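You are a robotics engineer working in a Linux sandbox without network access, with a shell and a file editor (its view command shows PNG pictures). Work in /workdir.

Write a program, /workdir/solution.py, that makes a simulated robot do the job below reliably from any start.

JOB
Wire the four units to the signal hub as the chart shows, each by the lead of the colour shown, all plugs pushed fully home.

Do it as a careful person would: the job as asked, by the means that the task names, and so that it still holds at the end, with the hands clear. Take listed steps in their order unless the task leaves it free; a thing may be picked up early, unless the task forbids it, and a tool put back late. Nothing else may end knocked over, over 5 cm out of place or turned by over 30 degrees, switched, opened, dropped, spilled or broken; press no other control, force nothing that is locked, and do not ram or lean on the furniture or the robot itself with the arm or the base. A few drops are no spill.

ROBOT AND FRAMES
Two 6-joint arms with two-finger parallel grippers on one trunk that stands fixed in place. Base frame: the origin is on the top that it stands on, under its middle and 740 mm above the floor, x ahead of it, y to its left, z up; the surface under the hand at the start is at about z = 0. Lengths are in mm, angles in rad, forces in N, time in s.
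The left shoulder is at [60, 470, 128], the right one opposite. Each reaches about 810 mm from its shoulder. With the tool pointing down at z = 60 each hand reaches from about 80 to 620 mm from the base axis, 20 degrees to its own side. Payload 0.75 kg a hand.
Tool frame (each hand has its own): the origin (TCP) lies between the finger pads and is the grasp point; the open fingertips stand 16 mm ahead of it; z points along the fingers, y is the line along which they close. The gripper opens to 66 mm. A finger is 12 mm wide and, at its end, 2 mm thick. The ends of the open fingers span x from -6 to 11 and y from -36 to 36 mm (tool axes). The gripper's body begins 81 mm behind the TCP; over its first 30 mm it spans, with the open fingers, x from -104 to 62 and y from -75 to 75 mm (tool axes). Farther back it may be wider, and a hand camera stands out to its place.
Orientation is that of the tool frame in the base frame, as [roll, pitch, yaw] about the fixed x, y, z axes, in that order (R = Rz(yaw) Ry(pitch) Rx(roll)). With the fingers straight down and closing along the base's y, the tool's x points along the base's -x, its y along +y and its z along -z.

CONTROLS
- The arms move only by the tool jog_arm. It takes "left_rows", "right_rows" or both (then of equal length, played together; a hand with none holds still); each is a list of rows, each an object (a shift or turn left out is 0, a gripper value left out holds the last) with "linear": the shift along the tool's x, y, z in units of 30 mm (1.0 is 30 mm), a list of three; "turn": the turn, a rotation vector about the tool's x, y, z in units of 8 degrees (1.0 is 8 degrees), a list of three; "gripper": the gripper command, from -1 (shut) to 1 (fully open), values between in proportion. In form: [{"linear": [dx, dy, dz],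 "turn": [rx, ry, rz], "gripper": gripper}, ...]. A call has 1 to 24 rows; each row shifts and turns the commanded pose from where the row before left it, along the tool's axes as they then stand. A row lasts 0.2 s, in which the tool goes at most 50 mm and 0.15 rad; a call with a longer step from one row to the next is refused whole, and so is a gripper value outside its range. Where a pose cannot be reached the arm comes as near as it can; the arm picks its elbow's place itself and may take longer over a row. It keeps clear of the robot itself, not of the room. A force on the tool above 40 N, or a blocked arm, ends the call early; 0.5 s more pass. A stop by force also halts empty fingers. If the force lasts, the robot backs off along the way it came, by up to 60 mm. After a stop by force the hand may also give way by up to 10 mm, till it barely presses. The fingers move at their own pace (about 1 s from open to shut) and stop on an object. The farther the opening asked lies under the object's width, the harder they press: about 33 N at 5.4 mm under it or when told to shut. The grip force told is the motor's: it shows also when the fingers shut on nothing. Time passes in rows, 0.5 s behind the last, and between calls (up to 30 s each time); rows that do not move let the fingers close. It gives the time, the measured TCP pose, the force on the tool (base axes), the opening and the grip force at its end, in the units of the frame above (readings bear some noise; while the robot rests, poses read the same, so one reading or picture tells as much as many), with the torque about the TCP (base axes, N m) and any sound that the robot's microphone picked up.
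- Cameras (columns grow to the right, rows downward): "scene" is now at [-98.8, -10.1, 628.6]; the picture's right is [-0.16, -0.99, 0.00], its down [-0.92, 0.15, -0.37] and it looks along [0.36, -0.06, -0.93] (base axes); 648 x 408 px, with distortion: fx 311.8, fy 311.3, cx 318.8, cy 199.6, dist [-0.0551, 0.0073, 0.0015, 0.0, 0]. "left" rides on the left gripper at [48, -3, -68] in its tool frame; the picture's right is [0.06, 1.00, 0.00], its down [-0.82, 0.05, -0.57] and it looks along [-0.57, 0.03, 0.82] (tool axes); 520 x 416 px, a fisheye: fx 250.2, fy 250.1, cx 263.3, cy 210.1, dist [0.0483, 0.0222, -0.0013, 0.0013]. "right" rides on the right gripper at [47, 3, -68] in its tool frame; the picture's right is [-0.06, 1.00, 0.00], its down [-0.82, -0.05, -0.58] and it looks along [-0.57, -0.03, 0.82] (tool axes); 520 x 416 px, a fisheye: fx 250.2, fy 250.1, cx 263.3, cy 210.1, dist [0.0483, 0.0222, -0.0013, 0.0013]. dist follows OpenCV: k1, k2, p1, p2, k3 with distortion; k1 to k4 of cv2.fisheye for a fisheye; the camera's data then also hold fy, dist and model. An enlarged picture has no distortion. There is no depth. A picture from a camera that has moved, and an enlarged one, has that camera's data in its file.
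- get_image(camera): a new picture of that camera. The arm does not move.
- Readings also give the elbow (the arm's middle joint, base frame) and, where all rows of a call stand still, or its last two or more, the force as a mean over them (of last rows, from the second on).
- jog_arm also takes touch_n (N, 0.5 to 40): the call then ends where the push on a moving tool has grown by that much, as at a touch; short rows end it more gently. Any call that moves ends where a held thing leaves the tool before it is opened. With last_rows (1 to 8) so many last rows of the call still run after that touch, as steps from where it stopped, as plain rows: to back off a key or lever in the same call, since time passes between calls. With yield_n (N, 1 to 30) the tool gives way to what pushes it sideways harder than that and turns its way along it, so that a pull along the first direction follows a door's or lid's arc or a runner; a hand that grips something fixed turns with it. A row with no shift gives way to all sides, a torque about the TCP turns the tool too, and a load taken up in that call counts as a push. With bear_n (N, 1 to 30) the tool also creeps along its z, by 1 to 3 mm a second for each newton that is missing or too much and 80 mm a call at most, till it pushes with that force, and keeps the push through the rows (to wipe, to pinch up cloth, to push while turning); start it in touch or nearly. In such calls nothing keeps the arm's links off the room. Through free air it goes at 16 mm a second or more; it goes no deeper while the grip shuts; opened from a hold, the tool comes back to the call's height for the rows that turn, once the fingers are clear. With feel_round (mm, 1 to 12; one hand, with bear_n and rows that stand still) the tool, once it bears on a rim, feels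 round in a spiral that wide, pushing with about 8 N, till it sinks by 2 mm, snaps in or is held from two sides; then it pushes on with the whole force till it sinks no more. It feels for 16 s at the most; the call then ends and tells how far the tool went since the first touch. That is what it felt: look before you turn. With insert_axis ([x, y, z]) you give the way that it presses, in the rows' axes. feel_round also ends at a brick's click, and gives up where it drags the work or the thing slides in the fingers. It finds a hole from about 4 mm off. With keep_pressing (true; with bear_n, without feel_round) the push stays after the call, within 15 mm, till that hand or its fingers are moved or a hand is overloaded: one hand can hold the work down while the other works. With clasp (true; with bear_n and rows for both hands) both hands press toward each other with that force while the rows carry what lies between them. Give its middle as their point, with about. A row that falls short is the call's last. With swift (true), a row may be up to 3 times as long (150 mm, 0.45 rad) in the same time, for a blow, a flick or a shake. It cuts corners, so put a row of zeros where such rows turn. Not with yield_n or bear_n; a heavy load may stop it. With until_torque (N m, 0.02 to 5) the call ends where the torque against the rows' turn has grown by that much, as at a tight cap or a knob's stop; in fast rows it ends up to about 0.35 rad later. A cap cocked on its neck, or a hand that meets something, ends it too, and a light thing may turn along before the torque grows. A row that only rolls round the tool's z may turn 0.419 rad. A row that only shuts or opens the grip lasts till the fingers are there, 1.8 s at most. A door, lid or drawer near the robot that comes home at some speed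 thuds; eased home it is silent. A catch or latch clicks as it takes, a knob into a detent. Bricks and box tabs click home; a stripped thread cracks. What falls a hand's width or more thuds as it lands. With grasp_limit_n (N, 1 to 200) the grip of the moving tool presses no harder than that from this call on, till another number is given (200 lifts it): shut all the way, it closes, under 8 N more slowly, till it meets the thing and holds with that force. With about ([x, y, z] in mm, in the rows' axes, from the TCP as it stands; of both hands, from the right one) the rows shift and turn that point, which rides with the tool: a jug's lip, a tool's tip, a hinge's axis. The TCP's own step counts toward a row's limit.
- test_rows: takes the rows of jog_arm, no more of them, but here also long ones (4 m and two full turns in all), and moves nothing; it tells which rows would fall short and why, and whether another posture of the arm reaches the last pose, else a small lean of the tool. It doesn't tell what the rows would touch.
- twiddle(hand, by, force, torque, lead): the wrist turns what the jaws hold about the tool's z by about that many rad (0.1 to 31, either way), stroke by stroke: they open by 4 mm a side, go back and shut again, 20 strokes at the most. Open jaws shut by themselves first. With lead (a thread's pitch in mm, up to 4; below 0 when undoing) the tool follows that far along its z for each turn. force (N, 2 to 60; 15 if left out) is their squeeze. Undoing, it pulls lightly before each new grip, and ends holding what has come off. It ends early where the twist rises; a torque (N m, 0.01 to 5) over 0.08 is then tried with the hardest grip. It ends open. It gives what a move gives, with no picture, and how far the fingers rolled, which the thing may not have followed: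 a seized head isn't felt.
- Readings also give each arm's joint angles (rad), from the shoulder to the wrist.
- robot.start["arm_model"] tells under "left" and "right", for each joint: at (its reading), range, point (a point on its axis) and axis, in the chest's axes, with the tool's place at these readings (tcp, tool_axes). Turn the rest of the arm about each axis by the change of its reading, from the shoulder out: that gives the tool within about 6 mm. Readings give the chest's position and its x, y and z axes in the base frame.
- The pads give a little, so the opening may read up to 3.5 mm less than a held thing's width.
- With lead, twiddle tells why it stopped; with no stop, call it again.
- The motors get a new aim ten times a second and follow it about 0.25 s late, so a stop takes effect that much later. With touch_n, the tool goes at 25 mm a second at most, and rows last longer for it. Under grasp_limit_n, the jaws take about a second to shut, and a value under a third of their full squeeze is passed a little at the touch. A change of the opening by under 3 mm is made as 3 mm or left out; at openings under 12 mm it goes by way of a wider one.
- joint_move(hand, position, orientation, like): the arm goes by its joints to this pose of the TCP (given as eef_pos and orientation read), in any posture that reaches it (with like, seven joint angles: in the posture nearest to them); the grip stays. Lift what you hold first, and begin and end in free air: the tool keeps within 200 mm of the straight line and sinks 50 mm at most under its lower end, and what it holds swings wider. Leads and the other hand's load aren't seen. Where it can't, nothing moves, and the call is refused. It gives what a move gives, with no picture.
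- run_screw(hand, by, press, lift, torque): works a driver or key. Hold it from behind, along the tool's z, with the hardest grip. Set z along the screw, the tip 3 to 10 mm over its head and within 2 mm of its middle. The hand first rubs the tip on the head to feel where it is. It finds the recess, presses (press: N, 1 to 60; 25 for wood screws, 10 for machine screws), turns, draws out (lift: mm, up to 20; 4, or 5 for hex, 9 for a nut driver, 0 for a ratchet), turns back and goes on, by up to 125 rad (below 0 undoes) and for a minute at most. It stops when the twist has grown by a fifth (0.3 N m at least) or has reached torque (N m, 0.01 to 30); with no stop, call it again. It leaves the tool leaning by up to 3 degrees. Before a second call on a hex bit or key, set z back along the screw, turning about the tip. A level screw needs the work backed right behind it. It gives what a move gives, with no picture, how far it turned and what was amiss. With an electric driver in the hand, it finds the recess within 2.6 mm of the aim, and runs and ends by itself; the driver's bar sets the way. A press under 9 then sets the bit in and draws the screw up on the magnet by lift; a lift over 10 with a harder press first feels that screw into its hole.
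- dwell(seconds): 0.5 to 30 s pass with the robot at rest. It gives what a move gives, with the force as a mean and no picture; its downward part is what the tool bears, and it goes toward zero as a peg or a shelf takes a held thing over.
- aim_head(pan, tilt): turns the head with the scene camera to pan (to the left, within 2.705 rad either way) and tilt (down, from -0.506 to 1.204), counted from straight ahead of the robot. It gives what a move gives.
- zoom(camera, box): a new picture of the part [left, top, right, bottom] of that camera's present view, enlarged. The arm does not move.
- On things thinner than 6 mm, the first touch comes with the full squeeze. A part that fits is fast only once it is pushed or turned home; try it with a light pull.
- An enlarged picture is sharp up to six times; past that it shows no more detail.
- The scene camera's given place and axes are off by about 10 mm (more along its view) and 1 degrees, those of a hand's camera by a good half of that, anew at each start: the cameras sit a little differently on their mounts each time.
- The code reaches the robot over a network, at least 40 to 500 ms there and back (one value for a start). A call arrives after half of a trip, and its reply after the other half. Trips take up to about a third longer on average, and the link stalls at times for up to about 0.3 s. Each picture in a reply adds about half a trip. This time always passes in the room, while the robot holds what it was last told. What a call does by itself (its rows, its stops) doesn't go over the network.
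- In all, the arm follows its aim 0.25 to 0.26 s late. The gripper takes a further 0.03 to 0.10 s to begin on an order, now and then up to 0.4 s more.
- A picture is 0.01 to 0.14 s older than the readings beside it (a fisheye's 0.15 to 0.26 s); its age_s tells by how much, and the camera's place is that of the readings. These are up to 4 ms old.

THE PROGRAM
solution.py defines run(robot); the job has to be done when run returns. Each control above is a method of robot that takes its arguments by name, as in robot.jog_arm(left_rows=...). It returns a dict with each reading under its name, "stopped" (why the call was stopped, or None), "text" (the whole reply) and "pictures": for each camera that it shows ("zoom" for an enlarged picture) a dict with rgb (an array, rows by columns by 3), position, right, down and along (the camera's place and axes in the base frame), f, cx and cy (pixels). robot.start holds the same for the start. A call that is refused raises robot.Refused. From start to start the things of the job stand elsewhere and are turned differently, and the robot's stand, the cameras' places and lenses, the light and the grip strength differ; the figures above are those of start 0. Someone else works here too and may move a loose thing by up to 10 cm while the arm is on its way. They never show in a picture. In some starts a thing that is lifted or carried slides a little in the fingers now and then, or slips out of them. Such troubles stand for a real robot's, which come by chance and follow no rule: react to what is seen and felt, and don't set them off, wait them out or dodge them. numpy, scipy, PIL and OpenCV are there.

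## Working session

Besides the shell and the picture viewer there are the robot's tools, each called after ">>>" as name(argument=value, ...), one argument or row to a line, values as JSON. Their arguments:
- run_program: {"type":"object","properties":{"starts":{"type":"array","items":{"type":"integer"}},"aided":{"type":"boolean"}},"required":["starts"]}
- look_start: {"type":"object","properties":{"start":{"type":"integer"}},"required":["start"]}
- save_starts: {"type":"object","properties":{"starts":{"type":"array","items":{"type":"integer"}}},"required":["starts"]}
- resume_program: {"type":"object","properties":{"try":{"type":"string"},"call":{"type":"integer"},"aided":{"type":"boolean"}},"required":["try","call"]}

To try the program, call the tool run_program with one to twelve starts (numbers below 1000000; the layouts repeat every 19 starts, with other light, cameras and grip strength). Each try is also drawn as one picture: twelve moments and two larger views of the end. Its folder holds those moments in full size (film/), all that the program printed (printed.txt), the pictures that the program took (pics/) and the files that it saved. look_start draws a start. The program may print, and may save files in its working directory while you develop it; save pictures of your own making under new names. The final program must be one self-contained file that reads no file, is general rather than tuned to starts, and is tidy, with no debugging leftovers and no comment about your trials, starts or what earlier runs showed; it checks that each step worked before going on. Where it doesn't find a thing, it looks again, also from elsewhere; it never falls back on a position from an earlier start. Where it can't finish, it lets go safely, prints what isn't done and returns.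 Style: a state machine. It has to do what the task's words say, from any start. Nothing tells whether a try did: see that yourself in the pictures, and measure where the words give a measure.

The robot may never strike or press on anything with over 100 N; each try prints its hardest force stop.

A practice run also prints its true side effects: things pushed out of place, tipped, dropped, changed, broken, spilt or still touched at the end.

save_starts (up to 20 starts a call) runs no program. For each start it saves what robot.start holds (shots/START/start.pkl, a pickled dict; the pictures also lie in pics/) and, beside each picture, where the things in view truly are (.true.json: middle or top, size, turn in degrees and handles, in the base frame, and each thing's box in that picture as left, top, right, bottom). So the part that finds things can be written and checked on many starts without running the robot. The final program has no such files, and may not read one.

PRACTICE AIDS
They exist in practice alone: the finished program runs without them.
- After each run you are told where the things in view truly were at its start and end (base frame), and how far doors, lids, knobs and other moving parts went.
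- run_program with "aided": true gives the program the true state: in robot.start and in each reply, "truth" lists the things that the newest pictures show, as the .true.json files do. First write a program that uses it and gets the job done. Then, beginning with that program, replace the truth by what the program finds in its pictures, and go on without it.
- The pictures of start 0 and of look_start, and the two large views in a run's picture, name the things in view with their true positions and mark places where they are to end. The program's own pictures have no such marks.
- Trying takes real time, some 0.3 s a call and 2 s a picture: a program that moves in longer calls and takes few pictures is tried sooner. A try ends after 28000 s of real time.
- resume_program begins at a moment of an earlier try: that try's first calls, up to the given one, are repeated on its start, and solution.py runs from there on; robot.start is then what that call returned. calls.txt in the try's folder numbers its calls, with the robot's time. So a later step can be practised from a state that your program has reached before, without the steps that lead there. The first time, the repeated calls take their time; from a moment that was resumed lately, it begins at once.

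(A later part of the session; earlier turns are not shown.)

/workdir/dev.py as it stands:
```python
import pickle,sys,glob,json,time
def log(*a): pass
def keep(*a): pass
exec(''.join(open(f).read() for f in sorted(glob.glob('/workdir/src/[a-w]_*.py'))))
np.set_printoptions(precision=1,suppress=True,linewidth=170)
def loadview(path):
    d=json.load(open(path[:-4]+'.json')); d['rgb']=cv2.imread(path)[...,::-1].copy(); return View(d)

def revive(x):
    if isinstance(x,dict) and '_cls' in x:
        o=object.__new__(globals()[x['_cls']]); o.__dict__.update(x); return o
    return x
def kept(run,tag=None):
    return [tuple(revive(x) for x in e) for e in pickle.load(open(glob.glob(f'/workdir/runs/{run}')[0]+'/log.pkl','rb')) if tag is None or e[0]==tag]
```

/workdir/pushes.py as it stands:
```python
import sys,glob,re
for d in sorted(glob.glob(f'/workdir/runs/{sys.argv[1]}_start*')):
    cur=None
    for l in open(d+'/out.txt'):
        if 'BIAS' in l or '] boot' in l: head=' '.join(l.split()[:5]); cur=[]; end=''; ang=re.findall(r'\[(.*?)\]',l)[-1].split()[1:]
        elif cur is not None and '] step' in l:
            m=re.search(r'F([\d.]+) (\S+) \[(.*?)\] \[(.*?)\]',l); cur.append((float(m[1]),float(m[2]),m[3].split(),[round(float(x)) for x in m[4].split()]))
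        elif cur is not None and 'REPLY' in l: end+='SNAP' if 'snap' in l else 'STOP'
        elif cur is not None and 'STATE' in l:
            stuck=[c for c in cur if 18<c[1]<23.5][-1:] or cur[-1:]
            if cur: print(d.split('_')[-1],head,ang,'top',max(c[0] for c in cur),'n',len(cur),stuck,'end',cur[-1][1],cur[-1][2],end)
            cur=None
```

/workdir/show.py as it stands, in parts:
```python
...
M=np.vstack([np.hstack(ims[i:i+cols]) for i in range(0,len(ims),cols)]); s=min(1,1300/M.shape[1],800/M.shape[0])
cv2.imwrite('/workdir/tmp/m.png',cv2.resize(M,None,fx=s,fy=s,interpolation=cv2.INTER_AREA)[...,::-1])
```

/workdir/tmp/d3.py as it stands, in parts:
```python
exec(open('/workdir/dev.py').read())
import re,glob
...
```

>>> run_program(
  starts=[57,59,60,61,62,65,66,68,69,72,74,75],
)

```text
start 57: the program ran to its end; ended at 1123 s after 782 calls; force stops 0; side effects: none; picture: runs/035_start57/film.png
truly, at the start (base frame, mm): yellow jack lead middle [112.0, -227.0, 3.0]; yellow jack plug middle [92.0, -68.0, 8.0], turned 9.0 degrees; yellow jack plug middle [136.0, -68.0, 8.0], turned 4.0 degrees; red jack lead middle [109.0, 231.0, 3.0]; red jack plug middle [73.0, 74.0, 8.0], turned 171.0 degrees; red jack plug middle [117.0, 70.0, 8.0], turned -1.0 degrees; blue jack lead middle [272.0, -205.0, 3.0]; blue jack plug middle [218.0, -61.0, 8.0], turned -158.0 degrees; blue jack plug middle [258.0, -42.0, 8.0], turned 175.0 degrees; green jack lead middle [183.0, 240.0, 3.0]; green jack plug middle [170.0, 80.0, 8.0], turned 171.0 degrees; green jack plug middle [214.0, 82.0, 8.0], turned 6.0 degrees; wiring chart middle [496.0, -45.0, 133.0], turned -87.0 degrees
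truly, at the end (base frame, mm): yellow jack lead middle [167.0, 205.0, 15.0]; yellow jack plug middle [298.0, 355.0, 34.0], turned 85.0 degrees; yellow jack plug middle [298.0, 43.0, 34.0], turned 93.0 degrees; red jack lead middle [176.0, 88.0, 17.0]; red jack plug middle [298.0, 225.0, 34.0], turned -90.0 degrees; red jack plug middle [298.0, -49.0, 34.0], turned 88.0 degrees; blue jack lead middle [179.0, -52.0, 15.0]; blue jack plug middle [298.0, -185.0, 34.0], turned 87.0 degrees; blue jack plug middle [298.0, 89.0, 34.0], turned -88.0 degrees; green jack lead middle [196.0, -126.0, 22.0]; green jack plug middle [298.0, -3.0, 34.0], turned -90.0 degrees; green jack plug middle [298.0, -315.0, 34.0], turned 93.0 degrees; output hub middle [200.0, 625.0, 25.0], turned -90.0 degrees; three-armed cover middle [321.0, 680.0, 9.0], turned -90.0 degrees; large bearing middle [115.0, 670.0, 5.0], turned 180.0 degrees; lobed disc middle [200.0, 726.0, 9.0], turned -73.0 degrees
All plugs are home.

start 59: the program ran to its end; ended at 1321 s after 935 calls; force stops 1, the hardest at 40 N; side effects: none; picture: runs/035_start59/film.png
truly, at the start (base frame, mm): yellow jack lead middle [97.0, -169.0, 3.0]; yellow jack plug middle [144.0, -15.0, 8.0], turned -14.0 degrees; yellow jack plug middle [184.0, -34.0, 8.0], turned -19.0 degrees; red jack lead middle [242.0, 214.0, 5.0]; red jack plug middle [139.0, 96.0, 7.0], turned -28.0 degrees; red jack plug middle [172.0, 65.0, 7.0], turned -33.0 degrees; blue jack lead middle [361.0, -180.0, 3.0]; blue jack plug middle [283.0, -49.0, 8.0], turned -146.0 degrees; blue jack plug middle [318.0, -23.0, 8.0], turned 176.0 degrees; green jack lead middle [219.0, 211.0, 4.0]; green jack plug middle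 [280.0, 63.0, 7.0], turned 29.0 degrees; green jack plug middle [320.0, 85.0, 7.0], turned 31.0 degrees; wiring chart middle [600.0, -11.0, 133.0], turned -91.0 degrees
truly, at the end (base frame, mm): yellow jack lead middle [321.0, 221.0, 24.0]; yellow jack plug middle [398.0, 43.0, 34.0], turned 89.0 degrees; yellow jack plug middle [398.0, 355.0, 34.0], turned 90.0 degrees; red jack lead middle [345.0, 50.0, 28.0]; red jack plug middle [398.0, 225.0, 34.0], turned 91.0 degrees; red jack plug middle [398.0, -49.0, 34.0], turned -92.0 degrees; blue jack lead middle [282.0, -50.0, 13.0]; blue jack plug middle [398.0, -185.0, 34.0], turned 83.0 degrees; blue jack plug middle [398.0, 89.0, 34.0], turned 89.0 degrees; green jack lead middle [311.0, -121.0, 14.0]; green jack plug middle [398.0, -315.0, 34.0], turned -100.0 degrees; green jack plug middle [398.0, -3.0, 34.0], turned 90.0 degrees; output hub middle [300.0, 625.0, 25.0], turned -90.0 degrees; large bearing middle [215.0, 670.0, 5.0], turned 180.0 degrees; lobed disc middle [300.0, 726.0, 9.0], turned -73.0 degrees; three-armed cover middle [421.0, 680.0, 9.0], turned -90.0 degrees
All plugs are home.

start 60: the program ran to its end; ended at 1032 s after 722 calls; force stops 0; side effects: none; picture: runs/035_start60/film.png
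truly, at the start (base frame, mm): yellow jack lead middle [230.0, -168.0, 5.0]; yellow jack plug middle [156.0, -25.0, 7.0], turned -161.0 degrees; yellow jack plug middle [195.0, -13.0, 7.0], turned -164.0 degrees; red jack lead middle [151.0, 246.0, 3.0]; red jack plug middle [183.0, 88.0, 8.0], turned -164.0 degrees; red jack plug middle [224.0, 103.0, 8.0], turned 24.0 degrees; blue jack lead middle [227.0, -180.0, 4.0]; blue jack plug middle [287.0, -32.0, 8.0], turned 168.0 degrees; blue jack plug middle [323.0, -53.0, 8.0], turned -24.0 degrees; green jack lead middle [342.0, 234.0, 3.0]; green jack plug middle [287.0, 86.0, 8.0], turned 157.0 degrees; green jack plug middle [329.0, 71.0, 8.0], turned -18.0 degrees; wiring chart middle [615.0, 51.0, 133.0], turned -90.0 degrees
truly, at the end (base frame, mm): yellow jack lead middle [307.0, 177.0, 20.0]; yellow jack plug middle [398.0, 43.0, 34.0], turned -90.0 degrees; yellow jack plug middle [398.0, 355.0, 34.0], turned -89.0 degrees; red jack lead middle [257.0, 89.0, 14.0]; red jack plug middle [398.0, -49.0, 34.0], turned -92.0 degrees; red jack plug middle [398.0, 225.0, 34.0], turned 95.0 degrees; blue jack lead middle [258.0, -45.0, 14.0]; blue jack plug middle [398.0, 89.0, 34.0], turned 90.0 degrees; blue jack plug middle [398.0, -185.0, 34.0], turned -86.0 degrees; green jack lead middle [263.0, -160.0, 13.0]; green jack plug middle [398.0, -315.0, 34.0], turned -91.0 degrees; green jack plug middle [398.0, -3.0, 34.0], turned -96.0 degrees; output hub middle [300.0, 625.0, 25.0], turned -90.0 degrees; large bearing middle [215.0, 670.0, 5.0], turned 180.0 degrees; lobed disc middle [300.0, 726.0, 9.0], turned -73.0 degrees; three-armed cover middle [421.0, 680.0, 9.0], turned -90.0 degrees
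All plugs are home.

start 61: the program ran to its end; ended at 941 s after 721 calls; force stops 1, the hardest at 40 N; side effects: none; picture: runs/035_start61/film.png
truly, at the start (base frame, mm): yellow jack lead middle [217.0, -237.0, 3.0]; yellow jack plug middle [178.0, -81.0, 8.0], turned 17.0 degrees; yellow jack plug middle [221.0, -76.0, 8.0], turned 12.0 degrees; red jack lead middle [201.0, 268.0, 3.0]; red jack plug middle [145.0, 116.0, 8.0], turned 164.0 degrees; red jack plug middle [188.0, 107.0, 8.0], turned -8.0 degrees; blue jack lead middle [346.0, -210.0, 3.0]; blue jack plug middle [278.0, -68.0, 8.0], turned -158.0 degrees; blue jack plug middle [318.0, -50.0, 8.0], turned -166.0 degrees; green jack lead middle [311.0, 272.0, 3.0]; green jack plug middle [297.0, 112.0, 8.0], turned 171.0 degrees; green jack plug middle [342.0, 114.0, 8.0], turned 6.0 degrees; wiring chart middle [596.0, 15.0, 133.0], turned -89.0 degrees
truly, at the end (base frame, mm): yellow jack lead middle [282.0, 198.0, 13.0]; yellow jack plug middle [398.0, 43.0, 34.0], turned -89.0 degrees; yellow jack plug middle [398.0, 355.0, 34.0], turned 89.0 degrees; red jack lead middle [257.0, 88.0, 14.0]; red jack plug middle [398.0, -49.0, 34.0], turned 91.0 degrees; red jack plug middle [398.0, 225.0, 34.0], turned -91.0 degrees; blue jack lead middle [278.0, -49.0, 16.0]; blue jack plug middle [398.0, -185.0, 34.0], turned 88.0 degrees; blue jack plug middle [398.0, 89.0, 34.0], turned -89.0 degrees; green jack lead middle [264.0, -159.0, 14.0]; green jack plug middle [398.0, -315.0, 34.0], turned -91.0 degrees; green jack plug middle [398.0, -3.0, 34.0], turned 91.0 degrees; output hub middle [300.0, 625.0, 25.0], turned -90.0 degrees; large bearing middle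 [215.0, 670.0, 5.0], turned 180.0 degrees; lobed disc middle [300.0, 726.0, 9.0], turned -73.0 degrees; three-armed cover middle [421.0, 680.0, 9.0], turned -90.0 degrees
All plugs are home.

start 62: the program ran to its end; ended at 939 s after 652 calls; force stops 0; side effects: none; picture: runs/035_start62/film.png
truly, at the start (base frame, mm): yellow jack lead middle [66.0, -170.0, 3.0]; yellow jack plug middle [96.0, -12.0, 8.0], turned -8.0 degrees; yellow jack plug middle [138.0, -26.0, 8.0], turned -14.0 degrees; red jack lead middle [34.0, 245.0, 3.0]; red jack plug middle [91.0, 94.0, 8.0], turned -155.0 degrees; red jack plug middle [130.0, 115.0, 8.0], turned 33.0 degrees; blue jack lead middle [195.0, -185.0, 3.0]; blue jack plug middle [205.0, -25.0, 8.0], turned 163.0 degrees; blue jack plug middle [248.0, -34.0, 8.0], turned 146.0 degrees; green jack lead middle [309.0, 346.0, 3.0]; green jack plug middle [273.0, 192.0, 8.0], turned 164.0 degrees; green jack plug middle [317.0, 184.0, 8.0], turned -10.0 degrees; wiring chart middle [558.0, -85.0, 133.0], turned -93.0 degrees
truly, at the end (base frame, mm): yellow jack lead middle [245.0, 197.0, 43.0]; yellow jack plug middle [348.0, 43.0, 34.0], turned 90.0 degrees; yellow jack plug middle [348.0, 355.0, 34.0], turned 87.0 degrees; red jack lead middle [206.0, 88.0, 15.0]; red jack plug middle [348.0, -49.0, 34.0], turned -91.0 degrees; red jack plug middle [348.0, 225.0, 34.0], turned -91.0 degrees; blue jack lead middle [233.0, -54.0, 17.0]; blue jack plug middle [348.0, -185.0, 34.0], turned -89.0 degrees; blue jack plug middle [348.0, 89.0, 34.0], turned 90.0 degrees; green jack lead middle [213.0, -152.0, 14.0]; green jack plug middle [348.0, -315.0, 34.0], turned -91.0 degrees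; green jack plug middle [348.0, -3.0, 34.0], turned -108.0 degrees; output hub middle [250.0, 625.0, 25.0], turned -90.0 degrees; large bearing middle [165.0, 670.0, 5.0], turned 180.0 degrees; three-armed cover middle [371.0, 680.0, 9.0], turned -90.0 degrees; lobed disc middle [250.0, 726.0, 9.0], turned -73.0 degrees
All plugs are home.

start 65: the program ran to its end; ended at 1055 s after 674 calls; force stops 0; side effects: none; picture: runs/035_start65/film.png
truly, at the start (base frame, mm): yellow jack lead middle [192.0, -201.0, 3.0]; yellow jack plug middle [147.0, -46.0, 8.0], turned 19.0 degrees; yellow jack plug middle [190.0, -40.0, 8.0], turned 14.0 degrees; red jack lead middle [158.0, 224.0, 3.0]; red jack plug middle [167.0, 63.0, 8.0], turned -173.0 degrees; red jack plug middle [211.0, 72.0, 8.0], turned 15.0 degrees; blue jack lead middle [338.0, -159.0, 3.0]; blue jack plug middle [271.0, -17.0, 8.0], turned -158.0 degrees; blue jack plug middle [311.0, 1.0, 8.0], turned -166.0 degrees; green jack lead middle [249.0, 311.0, 3.0]; green jack plug middle [292.0, 156.0, 8.0], turned -168.0 degrees; green jack plug middle [333.0, 173.0, 8.0], turned 26.0 degrees; wiring chart middle [602.0, 26.0, 133.0], turned -86.0 degrees
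truly, at the end (base frame, mm): yellow jack lead middle [291.0, 187.0, 18.0]; yellow jack plug middle [398.0, 43.0, 34.0], turned 90.0 degrees; yellow jack plug middle [398.0, 355.0, 34.0], turned 89.0 degrees; red jack lead middle [257.0, 86.0, 13.0]; red jack plug middle [398.0, -49.0, 34.0], turned 90.0 degrees; red jack plug middle [398.0, 225.0, 34.0], turned -98.0 degrees; blue jack lead middle [337.0, -47.0, 17.0]; blue jack plug middle [398.0, -185.0, 34.0], turned 63.0 degrees; blue jack plug middle [398.0, 89.0, 34.0], turned -88.0 degrees; green jack lead middle [335.0, -127.0, 17.0]; green jack plug middle [398.0, -315.0, 34.0], turned -91.0 degrees; green jack plug middle [398.0, -3.0, 34.0], turned -87.0 degrees; output hub middle [300.0, 625.0, 25.0], turned -90.0 degrees; large bearing middle [215.0, 670.0, 5.0], turned 180.0 degrees; lobed disc middle [300.0, 726.0, 9.0], turned -73.0 degrees; three-armed cover middle [421.0, 680.0, 9.0], turned -90.0 degrees
All plugs are home.

start 66: the program ran to its end; ended at 1363 s after 987 calls; force stops 0; side effects: none; picture: runs/035_start66/film.png
truly, at the start (base frame, mm): yellow jack lead middle [213.0, -311.0, 3.0]; yellow jack plug middle [199.0, -150.0, 8.0], turned 8.0 degrees; yellow jack plug middle [243.0, -153.0, 8.0], turned 2.0 degrees; red jack lead middle [245.0, 230.0, 3.0]; red jack plug middle [176.0, 85.0, 8.0], turned 159.0 degrees; red jack plug middle [218.0, 71.0, 8.0], turned -13.0 degrees; blue jack lead middle [313.0, -206.0, 3.0]; blue jack plug middle [247.0, -59.0, 8.0], turned -170.0 degrees; blue jack plug middle [290.0, -47.0, 8.0], turned 174.0 degrees; green jack lead middle [352.0, 228.0, 3.0]; green jack plug middle [304.0, 74.0, 8.0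], turned 159.0 degrees; green jack plug middle [348.0, 67.0, 8.0], turned -6.0 degrees; wiring chart middle [600.0, 34.0, 133.0], turned -90.0 degrees
truly, at the end (base frame, mm): yellow jack lead middle [346.0, 114.0, 31.0]; yellow jack plug middle [398.0, -7.0, 34.0], turned -88.0 degrees; yellow jack plug middle [398.0, 305.0, 34.0], turned -84.0 degrees; red jack lead middle [257.0, 38.0, 14.0]; red jack plug middle [398.0, -99.0, 34.0], turned 92.0 degrees; red jack plug middle [398.0, 175.0, 34.0], turned 93.0 degrees; blue jack lead middle [285.0, -98.0, 16.0]; blue jack plug middle [398.0, -235.0, 34.0], turned -88.0 degrees; blue jack plug middle [398.0, 39.0, 34.0], turned -87.0 degrees; green jack lead middle [264.0, -209.0, 13.0]; green jack plug middle [398.0, -365.0, 34.0], turned -91.0 degrees; green jack plug middle [398.0, -53.0, 34.0], turned 92.0 degrees; output hub middle [300.0, 575.0, 25.0], turned -90.0 degrees; large bearing middle [215.0, 620.0, 5.0], turned 180.0 degrees; lobed disc middle [300.0, 676.0, 9.0], turned -73.0 degrees; three-armed cover middle [421.0, 630.0, 9.0], turned -90.0 degrees
All plugs are home.

start 68: the program ran to its end; ended at 973 s after 712 calls; force stops 0; side effects: none; picture: runs/035_start68/film.png
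truly, at the start (base frame, mm): yellow jack lead middle [155.0, -248.0, 3.0]; yellow jack plug middle [60.0, -118.0, 8.0], turned 39.0 degrees; yellow jack plug middle [99.0, -98.0, 8.0], turned 33.0 degrees; red jack lead middle [153.0, 203.0, 3.0]; red jack plug middle [79.0, 58.0, 8.0], turned 146.0 degrees; red jack plug middle [122.0, 46.0, 8.0], turned 156.0 degrees; blue jack lead middle [236.0, -165.0, 3.0]; blue jack plug middle [188.0, -12.0, 8.0], turned -176.0 degrees; blue jack plug middle [231.0, -5.0, 8.0], turned 167.0 degrees; green jack lead middle [230.0, 340.0, 3.0]; green jack plug middle [229.0, 178.0, 8.0], turned 8.0 degrees; green jack plug middle [279.0, 187.0, 8.0], turned 113.0 degrees; wiring chart middle [515.0, -20.0, 133.0], turned -91.0 degrees
truly, at the end (base frame, mm): yellow jack lead middle [169.0, 203.0, 17.0]; yellow jack plug middle [298.0, 355.0, 34.0], turned -89.0 degrees; yellow jack plug middle [298.0, 43.0, 34.0], turned -90.0 degrees; red jack lead middle [156.0, 88.0, 15.0]; red jack plug middle [298.0, -49.0, 34.0], turned -95.0 degrees; red jack plug middle [298.0, 225.0, 34.0], turned 92.0 degrees; blue jack lead middle [181.0, -47.0, 16.0]; blue jack plug middle [298.0, -185.0, 34.0], turned -83.0 degrees; blue jack plug middle [298.0, 89.0, 34.0], turned 88.0 degrees; green jack lead middle [184.0, -133.0, 12.0]; green jack plug middle [298.0, -315.0, 34.0], turned 91.0 degrees; green jack plug middle [298.0, -3.0, 34.0], turned -90.0 degrees; output hub middle [200.0, 625.0, 25.0], turned -90.0 degrees; three-armed cover middle [321.0, 680.0, 9.0], turned -90.0 degrees; large bearing middle [115.0, 670.0, 5.0], turned 180.0 degrees; lobed disc middle [200.0, 726.0, 9.0], turned -73.0 degrees
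All plugs are home.

start 69: the program ran to its end; ended at 921 s after 732 calls; force stops 0; side effects: none; picture: runs/035_start69/film.png
truly, at the start (base frame, mm): yellow jack lead middle [205.0, -271.0, 3.0]; yellow jack plug middle [142.0, -123.0, 8.0], turned 26.0 degrees; yellow jack plug middle [185.0, -112.0, 8.0], turned 21.0 degrees; red jack lead middle [153.0, 233.0, 3.0]; red jack plug middle [103.0, 80.0, 8.0], turned 166.0 degrees; red jack plug middle [147.0, 72.0, 8.0], turned -6.0 degrees; blue jack lead middle [296.0, -347.0, 3.0]; blue jack plug middle [263.0, -194.0, 8.0], turned -170.0 degrees; blue jack plug middle [306.0, -185.0, 8.0], turned -179.0 degrees; green jack lead middle [312.0, 246.0, 3.0]; green jack plug middle [249.0, 103.0, 8.0], turned 151.0 degrees; green jack plug middle [290.0, 85.0, 8.0], turned -22.0 degrees; wiring chart middle [561.0, -58.0, 133.0], turned -90.0 degrees
truly, at the end (base frame, mm): yellow jack lead middle [221.0, 126.0, 17.0]; yellow jack plug middle [348.0, 305.0, 34.0], turned -89.0 degrees; yellow jack plug middle [348.0, -7.0, 34.0], turned 91.0 degrees; red jack lead middle [206.0, 38.0, 16.0]; red jack plug middle [348.0, -99.0, 34.0], turned 101.0 degrees; red jack plug middle [348.0, 175.0, 34.0], turned -91.0 degrees; blue jack lead middle [278.0, -82.0, 26.0]; blue jack plug middle [348.0, -235.0, 34.0], turned 87.0 degrees; blue jack plug middle [348.0, 39.0, 34.0], turned 85.0 degrees; green jack lead middle [214.0, -203.0, 12.0]; green jack plug middle [348.0, -365.0, 34.0], turned -91.0 degrees; green jack plug middle [348.0, -53.0, 34.0], turned 92.0 degrees; output hub middle [250.0, 575.0, 25.0], turned -90.0 degrees; large bearing middle [165.0, 620.0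, 5.0], turned 180.0 degrees; three-armed cover middle [371.0, 630.0, 9.0], turned -90.0 degrees; lobed disc middle [250.0, 676.0, 9.0], turned -73.0 degrees
All plugs are home.

start 72: the program ran to its end; ended at 983 s after 735 calls; force stops 0; side effects: none; picture: runs/035_start72/film.png
truly, at the start (base frame, mm): yellow jack lead middle [251.0, -158.0, 3.0]; yellow jack plug middle [141.0, -41.0, 8.0], turned 154.0 degrees; yellow jack plug middle [176.0, -16.0, 8.0], turned 41.0 degrees; red jack lead middle [239.0, 288.0, 3.0]; red jack plug middle [184.0, 137.0, 8.0], turned 164.0 degrees; red jack plug middle [227.0, 127.0, 8.0], turned -8.0 degrees; blue jack lead middle [335.0, -273.0, 4.0]; blue jack plug middle [310.0, -113.0, 8.0], turned -81.0 degrees; blue jack plug middle [357.0, -114.0, 8.0], turned 173.0 degrees; green jack lead middle [362.0, 299.0, 27.0]; green jack plug middle [289.0, 162.0, 7.0], turned 160.0 degrees; green jack plug middle [332.0, 148.0, 8.0], turned -15.0 degrees; wiring chart middle [600.0, 12.0, 133.0], turned -93.0 degrees
truly, at the end (base frame, mm): yellow jack lead middle [292.0, 183.0, 16.0]; yellow jack plug middle [398.0, 355.0, 34.0], turned -90.0 degrees; yellow jack plug middle [398.0, 43.0, 34.0], turned 90.0 degrees; red jack lead middle [273.0, 100.0, 14.0]; red jack plug middle [398.0, -49.0, 34.0], turned 91.0 degrees; red jack plug middle [398.0, 225.0, 34.0], turned -92.0 degrees; blue jack lead middle [272.0, -41.0, 17.0]; blue jack plug middle [398.0, -185.0, 34.0], turned 55.0 degrees; blue jack plug middle [398.0, 89.0, 34.0], turned 89.0 degrees; green jack lead middle [294.0, -109.0, 20.0]; green jack plug middle [398.0, -315.0, 34.0], turned 89.0 degrees; green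 jack plug middle [398.0, -3.0, 34.0], turned 90.0 degrees; output hub middle [300.0, 625.0, 25.0], turned -90.0 degrees; large bearing middle [215.0, 670.0, 5.0], turned 180.0 degrees; lobed disc middle [300.0, 726.0, 9.0], turned -73.0 degrees; three-armed cover middle [421.0, 680.0, 9.0], turned -90.0 degrees
All plugs are home.

start 74: the program ran to its end; ended at 1278 s after 826 calls; force stops 0; side effects: none; picture: runs/035_start74/film.png
truly, at the start (base frame, mm): yellow jack lead middle [140.0, -234.0, 3.0]; yellow jack plug middle [171.0, -76.0, 8.0], turned -8.0 degrees; yellow jack plug middle [212.0, -91.0, 8.0], turned -14.0 degrees; red jack lead middle [173.0, 229.0, 4.0]; red jack plug middle [131.0, 67.0, 8.0], turned 172.0 degrees; red jack plug middle [166.0, 78.0, 8.0], turned -16.0 degrees; blue jack lead middle [318.0, -299.0, 3.0]; blue jack plug middle [291.0, -140.0, 8.0], turned 176.0 degrees; blue jack plug middle [335.0, -139.0, 8.0], turned 159.0 degrees; green jack lead middle [194.0, 245.0, 6.0]; green jack plug middle [225.0, 86.0, 7.0], turned 13.0 degrees; green jack plug middle [266.0, 102.0, 7.0], turned 20.0 degrees; wiring chart middle [609.0, 31.0, 133.0], turned -90.0 degrees
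truly, at the end (base frame, mm): yellow jack lead middle [314.0, 190.0, 11.0]; yellow jack plug middle [398.0, 43.0, 34.0], turned 90.0 degrees; yellow jack plug middle [398.0, 355.0, 34.0], turned -89.0 degrees; red jack lead middle [307.0, 67.0, 23.0]; red jack plug middle [398.0, 225.0, 34.0], turned -89.0 degrees; red jack plug middle [398.0, -49.0, 34.0], turned 91.0 degrees; blue jack lead middle [283.0, -50.0, 13.0]; blue jack plug middle [398.0, -185.0, 34.0], turned 80.0 degrees; blue jack plug middle [398.0, 89.0, 34.0], turned 74.0 degrees; green jack lead middle [335.0, -97.0, 32.0]; green jack plug middle [398.0, -3.0, 34.0], turned 87.0 degrees; green jack plug middle [398.0, -315.0, 34.0], turned 90.0 degrees; output hub middle [300.0, 625.0, 25.0], turned -90.0 degrees; large bearing middle [215.0, 670.0, 5.0], turned 180.0 degrees; lobed disc middle [300.0, 726.0, 9.0], turned -73.0 degrees; three-armed cover middle [421.0, 680.0, 9.0], turned -90.0 degrees
All plugs are home.

start 75: the program ran to its end; ended at 935 s after 696 calls; force stops 0; side effects: none; picture: runs/035_start75/film.png
truly, at the start (base frame, mm): yellow jack lead middle [258.0, -169.0, 3.0]; yellow jack plug middle [143.0, -56.0, 8.0], turned 48.0 degrees; yellow jack plug middle [178.0, -30.0, 8.0], turned 43.0 degrees; red jack lead middle [272.0, 243.0, 4.0]; red jack plug middle [176.0, 114.0, 7.0], turned -29.0 degrees; red jack plug middle [213.0, 92.0, 7.0], turned -28.0 degrees; blue jack lead middle [357.0, -192.0, 3.0]; blue jack plug middle [274.0, -65.0, 8.0], turned -143.0 degrees; blue jack plug middle [308.0, -37.0, 8.0], turned -176.0 degrees; green jack lead middle [321.0, 281.0, 4.0]; green jack plug middle [274.0, 125.0, 8.0],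 turned -9.0 degrees; green jack plug middle [314.0, 123.0, 8.0], turned -5.0 degrees; wiring chart middle [618.0, 35.0, 133.0], turned -89.0 degrees
truly, at the end (base frame, mm): yellow jack lead middle [354.0, 216.0, 13.0]; yellow jack plug middle [398.0, 43.0, 34.0], turned 90.0 degrees; yellow jack plug middle [398.0, 355.0, 34.0], turned 89.0 degrees; red jack lead middle [331.0, 71.0, 15.0]; red jack plug middle [398.0, -49.0, 34.0], turned -89.0 degrees; red jack plug middle [398.0, 225.0, 34.0], turned 91.0 degrees; blue jack lead middle [294.0, -53.0, 12.0]; blue jack plug middle [398.0, -185.0, 34.0], turned 76.0 degrees; blue jack plug middle [398.0, 89.0, 34.0], turned 89.0 degrees; green jack lead middle [323.0, -114.0, 20.0]; green jack plug middle [398.0, -3.0, 34.0], turned -88.0 degrees; green jack plug middle [398.0, -315.0, 34.0], turned -93.0 degrees; output hub middle [300.0, 625.0, 25.0], turned -90.0 degrees; large bearing middle [215.0, 670.0, 5.0], turned 180.0 degrees; lobed disc middle [300.0, 726.0, 9.0], turned -73.0 degrees; three-armed cover middle [421.0, 680.0, 9.0], turned -90.0 degrees
All plugs are home.
```

```bash
cd /workdir; cp -r src src_bak7; sed -i 's/\[:900\]/[:1500]/' summ.py; python3 summ.py 035 | sed 's/ e[0-9]* snap [0-9]*//g; s/(24,0,0,-55)/c/g; s/([-0-9,]*)//g' | grep -v "^start.*All plugs" | cut -c1-700; grep -h ANCHOR runs/035_start*/out.txt | cut -c1-100
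```

```text
    | Rblu>6 | Rblu>N | Lblu>0 | Lgre>N | Rgre>7 | Lgre>Nc | Lgre>2 | Lyel>4 <<434:a cable rides on plug>> | Ryel>Nc | Lyel>4 | Lyel>1 <<546:held plug cannot be made out>> | Lyel>1 | Rred>N | Lred>5 | Rred>3
    | Rblu>6 | Rblu>N <191:None ['heard: thud']> | Lblu>0 | Lgre>N | Rgre>7 | Rgre>2 <<357:held plug cannot be made out>> <368:40N> | Lgre>2 | Lyel>4 | Lyel>1 | Lred>5 <<602:a cable rides on plug>> | Rred>Nc <<620:fingers are 0.0 mm apart and d>> | Lred>5 <<645:a cable rides on plug>> | Lred>Nc | Lred>5 <<698:a cable rides on plug>> | Lred>Nc | Lred>5 | Lred>N | Rred>3 <<839:a cable rides on plug>> | Lred>Nc | Rred>3
    | Rblu>6 | Lblu>0 | Lgre>N | Rgre>7 | Lgre>2 | Lred>5 | Lred>N | Rred>3 | Ryel>N | Lyel>4 | Lyel>Nc | Lyel>1
    | Rblu>6 | Rblu>N | Lblu>0 | Lgre>N | Rgre>7 | Lgre>2 | Ryel>N <391:40N> <<392:right arm was held up on its w>> | Ryel>Nc | Lyel>4 | Lyel>1 | Lred>5 | Lred>N | Rred>3
    | Lgre>N | Rgre>7 | Lgre>2 | Rblu>6 | Lblu>0 | Lred>5 | Lred>N | Rred>3 | Lyel>4 | Lyel>N | Lyel>1
    | Rblu>6 | Rblu>N | Lblu>0 | Lgre>N | Rgre>7 | Rgre>2 | Lred>5 | Rred>3 | Lyel>4 | Lyel>1 <<597:held plug cannot be made out>> <<601:another plug has come along betwee>> | Lyel>1
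    | Lgre>N | Rgre>7 | Rgre>2 | Rblu>6 | Rblu>N | Lblu>0 | Lred>5 | Lred>N | Rred>3 | Ryel>N | Lyel>4 | Ryel>1 e0 26 | PRESS 26 14 | Lyel>1 e0 26 | PRESS 26 14 | Lyel>1
    | Rblu>6 | Lblu>0 | Lgre>N | Rgre>7 | Lgre>2 <<321:a cable rides on plug>> | Lred>5 | Lred>N | Rred>3 | Ryel>N | Lgre>Nc | Lgre>2 | Lyel>4 | Lyel>1
    | Rblu>6 | Rblu>N | Lblu>0 | Lgre>N | Rgre>7 | Rgre>2 <<350:held plug cannot be made out>> | Rgre>2 | Ryel>N | Lyel>4 | Ryel>1 | Lred>5 | Lred>N | Rred>3
    | Rblu>6 | Rblu>N | Lblu>0 | Lgre>N | Rgre>7 | Lgre>2 | Lred>5 | Lred>N | Rred>3 | Lyel>4 | Lyel>1 <<631:a cable rides on plug>> | Lyel>1
    | Rblu>6 | Rblu>N | Lblu>0 | Lgre>N | Rgre>7 | Lgre>2 | Ryel>N | Lyel>4 | Lyel>1 <<521:held plug cannot be made out>> | Lyel>1 | Rred>Nc | Lred>5 <<622:fingers are 14.8 mm apart and >> | Lred>5 <<648:a cable rides on plug>> | Lred>Nc | Lred>5 | Rred>3
    | Rblu>6 | Rblu>N | Lblu>0 | Lgre>N | Rgre>7 | Rgre>2 <<338:fingers are 8.4 mm apart and d>> | Lgre>2 | Lred>5 | Rred>3 | Lyel>4 | Lyel>1
[392] ANCHOR 3.0 [ 240.8 -131.2   32.9] None
```

```bash
cd /workdir; cat > tmp/d5.py <<'EOF'
exec(open('/workdir/dev.py').read())
ims=[]
for run,call in [a.split('@') for a in sys.argv[1:]]:
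    e=[e for e in kept(run) if e[0] in('held','lying','socket') and e[1]<=int(call)][-1]
    im=cv2.resize(np.clip(e[2].rgb*1.4,0,255).astype(np.uint8),(320,320),interpolation=cv2.INTER_AREA); cv2.putText(im,f'{run[-2:]} {e[0]} {e[1]}',(5,18),0,0.6,(255,0,255),1); ims.append(im)
while len(ims)>4 and len(ims)%4: ims.append(0*ims[0])
cv2.imwrite('/workdir/tmp/m.png',np.vstack([np.hstack(ims[i:i+4]) for i in range(0,len(ims),4)])[...,::-1])
EOF
grep "BIAS.*yellow 1\|boot\|ROUND 1[1-9]\|lying.* 3[0-9]\.[0-9]\]" runs/035_start66/out.txt | cut -c1-130; python3 pushes.py 035 | grep -v SNAP | cut -c1-170; a=$(grep "BIAS.*yellow 1" runs/035_start66/out.txt | sed 's/\[\([0-9]*\)\].*/035_start66@\1/' | head -2); b=$(grep "boot" runs/035_start66/out.txt | sed 's/\[\([0-9]*\)\].*/035_start66@\1/' | head -1); python3 tmp/d5.py 035_start57@546 035_start59@357 035_start65@597 035_start69@350 035_start74@521 $a $b
```

```text
[566] ROUND 11 home [0, 2, 3, 5, 6, 7] {0: 29.0, 2: 29.0, 3: 29.0, 5: 28.5, 6: 31.0, 7: 31.5}
[627] ROUND 12 home [0, 2, 3, 4, 5, 6, 7] {0: 29.0, 2: 29.0, 3: 29.0, 4: 29.0, 5: 28.5, 6: 30.5, 7: 31.5}
[671] BIAS right yellow 1 [-0.  -0.   0.1] [57.3 -0.1  0. ] 8.07
[699] ROUND 13 home [0, 2, 3, 4, 5, 6, 7] {0: 29.0, 1: 27.0, 2: 28.5, 3: 29.0, 4: 29.0, 5: 28.5, 6: 30.5, 7: 31.5}
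[703] lying [386.2  -8.2  33.4] -0.09 -1.16 moved [ 1.2  0.2 -0.6]
[710] boot 6.9
[735] ROUND 14 home [0, 2, 3, 4, 5, 6, 7] {0: 29.0, 1: 28.0, 2: 28.5, 3: 29.0, 4: 28.75, 5: 28.5, 6: 30.5, 7: 31.5}
[739] lying [385.8  -8.4  33.2] -0.33 -1.2 moved [-0.2  0.  -0.8]
[748] boot 13.5
[769] ROUND 15 home [0, 2, 3, 4, 5, 6, 7] {0: 29.0, 2: 29.0, 3: 29.0, 4: 29.0, 5: 28.5, 6: 30.5, 7: 31.5}
[819] BIAS left yellow 1 [ 0.  -0.1  0.1] [57.3  0.1 -0. ] 7.63
[849] ROUND 16 home [0, 2, 3, 4, 5, 6, 7] {0: 28.0, 1: 28.0, 2: 28.0, 3: 29.0, 4: 29.0, 5: 28.5, 6: 30.5, 7: 31.5}
[853] lying [386.3  -8.6  33.9] 0.2 -1.28 moved [ 0.3 -0.1 -0.1]
[860] boot 6.9
[885] ROUND 17 home [0, 2, 3, 4, 5, 6, 7] {0: 27.5, 1: 27.0, 2: 28.0, 3: 29.0, 4: 29.0, 5: 28.5, 6: 30.5, 7: 31.5}
[889] lying [385.9  -8.2  33.5] -0.31 -1.23 moved [ 0.9  0.3 -0.5]
[894] boot 13.5
[915] ROUND 18 home [0, 2, 3, 4, 5, 6, 7] {0: 29.0, 2: 29.0, 3: 29.0, 4: 29.0, 5: 28.5, 6: 30.5, 7: 31.5}
[963] BIAS left yellow 1 [-0.  -0.   0.2] [57.3  0.1  0.2] 9.15
[981] ROUND 19 home [0, 1, 2, 3, 4, 5, 6, 7] {0: 28.0, 1: 28.0, 2: 29.0, 3: 29.0, 4: 28.75, 5: 28.5, 6: 30.5, 7: 31.5}
start66 [671] BIAS right yellow 1 ['-0.1', '0.'] top 26.0 n 20 [(11.0, 21.1, ['-0.2', '0.2'], [-19, -14, 1])] end 28.3 ['0.2', '-0.1'] 
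start66 [710] boot 6.9 [] top 26.0 n 17 [(26.0, 28.9, ['-0.3', '-0.8'], [-24, -14, -1])] end 28.9 ['-0.3', '-0.8'] 
start66 [748] boot 13.5 [] top 14.0 n 7 [(14.0, 44.9, ['31.1', '5.1'], [4, 15, 0])] end 44.9 ['31.1', '5.1'] 
start66 [819] BIAS left yellow 1 ['0.1', '-0.'] top 26.0 n 22 [(11.0, 21.1, ['-0.1', '0.'], [-19, 12, 2])] end 28.8 ['-0.4', '-0.2'] 
start66 [860] boot 6.9 [] top 26.0 n 17 [(26.0, 29.2, ['1.', '-0.9'], [-18, -2, 0])] end 29.2 ['1.', '-0.9'] 
start66 [894] boot 13.5 [] top 14.0 n 7 [(14.0, 42.4, ['27.9', '5.5'], [5, 16, 0])] end 42.4 ['27.9', '5.5'] 
```

View /workdir/tmp/m.png

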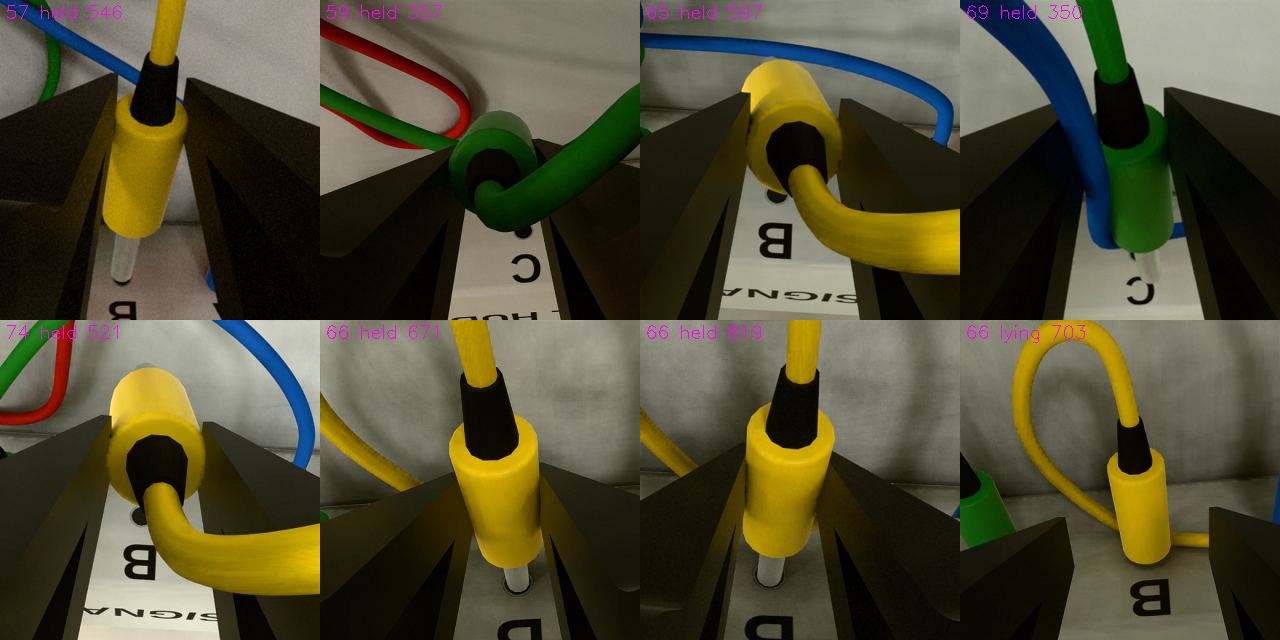

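>>> save_starts(
  starts=[1000,1001,1002,1003,1004,1005,1006,1007,1008,1009,1010,1011,1012,1013,1014,1015,1016,1017,1018,1019],
)

```text
shots/1000: start.pkl, pics/000_scene.true.json, pics/000_right.true.json, pics/000_left.true.json
shots/1001: start.pkl, pics/000_scene.true.json, pics/000_right.true.json, pics/000_left.true.json
shots/1002: start.pkl, pics/000_scene.true.json, pics/000_right.true.json, pics/000_left.true.json
shots/1003: start.pkl, pics/000_scene.true.json, pics/000_right.true.json, pics/000_left.true.json
shots/1004: start.pkl, pics/000_scene.true.json, pics/000_right.true.json, pics/000_left.true.json
shots/1005: start.pkl, pics/000_scene.true.json, pics/000_right.true.json, pics/000_left.true.json
shots/1006: start.pkl, pics/000_scene.true.json, pics/000_right.true.json, pics/000_left.true.json
shots/1007: start.pkl, pics/000_scene.true.json, pics/000_right.true.json, pics/000_left.true.json
shots/1008: start.pkl, pics/000_scene.true.json, pics/000_right.true.json, pics/000_left.true.json
shots/1009: start.pkl, pics/000_scene.true.json, pics/000_right.true.json, pics/000_left.true.json
shots/1010: start.pkl, pics/000_scene.true.json, pics/000_right.true.json, pics/000_left.true.json
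shots/1011: start.pkl, pics/000_scene.true.json, pics/000_right.true.json, pics/000_left.true.json
shots/1012: start.pkl, pics/000_scene.true.json, pics/000_right.true.json, pics/000_left.true.json
shots/1013: start.pkl, pics/000_scene.true.json, pics/000_right.true.json, pics/000_left.true.json
shots/1014: start.pkl, pics/000_scene.true.json, pics/000_right.true.json, pics/000_left.true.json
shots/1015: start.pkl, pics/000_scene.true.json, pics/000_right.true.json, pics/000_left.true.json
shots/1016: start.pkl, pics/000_scene.true.json, pics/000_right.true.json, pics/000_left.true.json
shots/1017: start.pkl, pics/000_scene.true.json, pics/000_right.true.json, pics/000_left.true.json
shots/1018: start.pkl, pics/000_scene.true.json, pics/000_right.true.json, pics/000_left.true.json
shots/1019: start.pkl, pics/000_scene.true.json, pics/000_right.true.json, pics/000_left.true.json
```

>>> save_starts(
  starts=[1020,1021,1022,1023,1024,1025,1026,1027,1028,1029,1030,1031,1032,1033,1034,1035,1036,1037,1038,1039],
)

```text
shots/1020: start.pkl, pics/000_scene.true.json, pics/000_right.true.json, pics/000_left.true.json
shots/1021: start.pkl, pics/000_scene.true.json, pics/000_right.true.json, pics/000_left.true.json
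shots/1022: start.pkl, pics/000_scene.true.json, pics/000_right.true.json, pics/000_left.true.json
shots/1023: start.pkl, pics/000_scene.true.json, pics/000_right.true.json, pics/000_left.true.json
shots/1024: start.pkl, pics/000_scene.true.json, pics/000_right.true.json, pics/000_left.true.json
shots/1025: start.pkl, pics/000_scene.true.json, pics/000_right.true.json, pics/000_left.true.json
shots/1026: start.pkl, pics/000_scene.true.json, pics/000_right.true.json, pics/000_left.true.json
shots/1027: start.pkl, pics/000_scene.true.json, pics/000_right.true.json, pics/000_left.true.json
shots/1028: start.pkl, pics/000_scene.true.json, pics/000_right.true.json, pics/000_left.true.json
shots/1029: start.pkl, pics/000_scene.true.json, pics/000_right.true.json, pics/000_left.true.json
shots/1030: start.pkl, pics/000_scene.true.json, pics/000_right.true.json, pics/000_left.true.json
shots/1031: start.pkl, pics/000_scene.true.json, pics/000_right.true.json, pics/000_left.true.json
shots/1032: start.pkl, pics/000_scene.true.json, pics/000_right.true.json, pics/000_left.true.json
shots/1033: start.pkl, pics/000_scene.true.json, pics/000_right.true.json, pics/000_left.true.json
shots/1034: start.pkl, pics/000_scene.true.json, pics/000_right.true.json, pics/000_left.true.json
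shots/1035: start.pkl, pics/000_scene.true.json, pics/000_right.true.json, pics/000_left.true.json
shots/1036: start.pkl, pics/000_scene.true.json, pics/000_right.true.json, pics/000_left.true.json
shots/1037: start.pkl, pics/000_scene.true.json, pics/000_right.true.json, pics/000_left.true.json
shots/1038: start.pkl, pics/000_scene.true.json, pics/000_right.true.json, pics/000_left.true.json
shots/1039: start.pkl, pics/000_scene.true.json, pics/000_right.true.json, pics/000_left.true.json
```

>>> save_starts(
  starts=[1040,1041,1042,1043,1044,1045,1046,1047,1048,1049,1050,1051,1052,1053,1054,1055,1056,1057,1058,1059],
)

```text
shots/1040: start.pkl, pics/000_scene.true.json, pics/000_right.true.json, pics/000_left.true.json
shots/1041: start.pkl, pics/000_scene.true.json, pics/000_right.true.json, pics/000_left.true.json
shots/1042: start.pkl, pics/000_scene.true.json, pics/000_right.true.json, pics/000_left.true.json
shots/1043: start.pkl, pics/000_scene.true.json, pics/000_right.true.json, pics/000_left.true.json
shots/1044: start.pkl, pics/000_scene.true.json, pics/000_right.true.json, pics/000_left.true.json
shots/1045: start.pkl, pics/000_scene.true.json, pics/000_right.true.json, pics/000_left.true.json
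shots/1046: start.pkl, pics/000_scene.true.json, pics/000_right.true.json, pics/000_left.true.json
shots/1047: start.pkl, pics/000_scene.true.json, pics/000_right.true.json, pics/000_left.true.json
shots/1048: start.pkl, pics/000_scene.true.json, pics/000_right.true.json, pics/000_left.true.json
shots/1049: start.pkl, pics/000_scene.true.json, pics/000_right.true.json, pics/000_left.true.json
shots/1050: start.pkl, pics/000_scene.true.json, pics/000_right.true.json, pics/000_left.true.json
shots/1051: start.pkl, pics/000_scene.true.json, pics/000_right.true.json, pics/000_left.true.json
shots/1052: start.pkl, pics/000_scene.true.json, pics/000_right.true.json, pics/000_left.true.json
shots/1053: start.pkl, pics/000_scene.true.json, pics/000_right.true.json, pics/000_left.true.json
shots/1054: start.pkl, pics/000_scene.true.json, pics/000_right.true.json, pics/000_left.true.json
shots/1055: start.pkl, pics/000_scene.true.json, pics/000_right.true.json, pics/000_left.true.json
shots/1056: start.pkl, pics/000_scene.true.json, pics/000_right.true.json, pics/000_left.true.json
shots/1057: start.pkl, pics/000_scene.true.json, pics/000_right.true.json, pics/000_left.true.json
shots/1058: start.pkl, pics/000_scene.true.json, pics/000_right.true.json, pics/000_left.true.json
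shots/1059: start.pkl, pics/000_scene.true.json, pics/000_right.true.json, pics/000_left.true.json
```

>>> save_starts(
  starts=[1060,1061,1062,1063,1064,1065,1066,1067,1068,1069,1070,1071,1072,1073,1074,1075,1076,1077,1078,1079],
)

```text
shots/1060: start.pkl, pics/000_scene.true.json, pics/000_right.true.json, pics/000_left.true.json
shots/1061: start.pkl, pics/000_scene.true.json, pics/000_right.true.json, pics/000_left.true.json
shots/1062: start.pkl, pics/000_scene.true.json, pics/000_right.true.json, pics/000_left.true.json
shots/1063: start.pkl, pics/000_scene.true.json, pics/000_right.true.json, pics/000_left.true.json
shots/1064: start.pkl, pics/000_scene.true.json, pics/000_right.true.json, pics/000_left.true.json
shots/1065: start.pkl, pics/000_scene.true.json, pics/000_right.true.json, pics/000_left.true.json
shots/1066: start.pkl, pics/000_scene.true.json, pics/000_right.true.json, pics/000_left.true.json
shots/1067: start.pkl, pics/000_scene.true.json, pics/000_right.true.json, pics/000_left.true.json
shots/1068: start.pkl, pics/000_scene.true.json, pics/000_right.true.json, pics/000_left.true.json
shots/1069: start.pkl, pics/000_scene.true.json, pics/000_right.true.json, pics/000_left.true.json
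shots/1070: start.pkl, pics/000_scene.true.json, pics/000_right.true.json, pics/000_left.true.json
shots/1071: start.pkl, pics/000_scene.true.json, pics/000_right.true.json, pics/000_left.true.json
shots/1072: start.pkl, pics/000_scene.true.json, pics/000_right.true.json, pics/000_left.true.json
shots/1073: start.pkl, pics/000_scene.true.json, pics/000_right.true.json, pics/000_left.true.json
shots/1074: start.pkl, pics/000_scene.true.json, pics/000_right.true.json, pics/000_left.true.json
shots/1075: start.pkl, pics/000_scene.true.json, pics/000_right.true.json, pics/000_left.true.json
shots/1076: start.pkl, pics/000_scene.true.json, pics/000_right.true.json, pics/000_left.true.json
shots/1077: start.pkl, pics/000_scene.true.json, pics/000_right.true.json, pics/000_left.true.json
shots/1078: start.pkl, pics/000_scene.true.json, pics/000_right.true.json, pics/000_left.true.json
shots/1079: start.pkl, pics/000_scene.true.json, pics/000_right.true.json, pics/000_left.true.json
```

>>> save_starts(
  starts=[1080,1081,1082,1083,1084,1085,1086,1087,1088,1089,1090,1091,1092,1093,1094,1095,1096,1097,1098,1099],
)

```text
shots/1080: start.pkl, pics/000_scene.true.json, pics/000_right.true.json, pics/000_left.true.json
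shots/1081: start.pkl, pics/000_scene.true.json, pics/000_right.true.json, pics/000_left.true.json
shots/1082: start.pkl, pics/000_scene.true.json, pics/000_right.true.json, pics/000_left.true.json
shots/1083: start.pkl, pics/000_scene.true.json, pics/000_right.true.json, pics/000_left.true.json
shots/1084: start.pkl, pics/000_scene.true.json, pics/000_right.true.json, pics/000_left.true.json
shots/1085: start.pkl, pics/000_scene.true.json, pics/000_right.true.json, pics/000_left.true.json
shots/1086: start.pkl, pics/000_scene.true.json, pics/000_right.true.json, pics/000_left.true.json
shots/1087: start.pkl, pics/000_scene.true.json, pics/000_right.true.json, pics/000_left.true.json
shots/1088: start.pkl, pics/000_scene.true.json, pics/000_right.true.json, pics/000_left.true.json
shots/1089: start.pkl, pics/000_scene.true.json, pics/000_right.true.json, pics/000_left.true.json
shots/1090: start.pkl, pics/000_scene.true.json, pics/000_right.true.json, pics/000_left.true.json
shots/1091: start.pkl, pics/000_scene.true.json, pics/000_right.true.json, pics/000_left.true.json
shots/1092: start.pkl, pics/000_scene.true.json, pics/000_right.true.json, pics/000_left.true.json
shots/1093: start.pkl, pics/000_scene.true.json, pics/000_right.true.json, pics/000_left.true.json
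shots/1094: start.pkl, pics/000_scene.true.json, pics/000_right.true.json, pics/000_left.true.json
shots/1095: start.pkl, pics/000_scene.true.json, pics/000_right.true.json, pics/000_left.true.json
shots/1096: start.pkl, pics/000_scene.true.json, pics/000_right.true.json, pics/000_left.true.json
shots/1097: start.pkl, pics/000_scene.true.json, pics/000_right.true.json, pics/000_left.true.json
shots/1098: start.pkl, pics/000_scene.true.json, pics/000_right.true.json, pics/000_left.true.json
shots/1099: start.pkl, pics/000_scene.true.json, pics/000_right.true.json, pics/000_left.true.json
```

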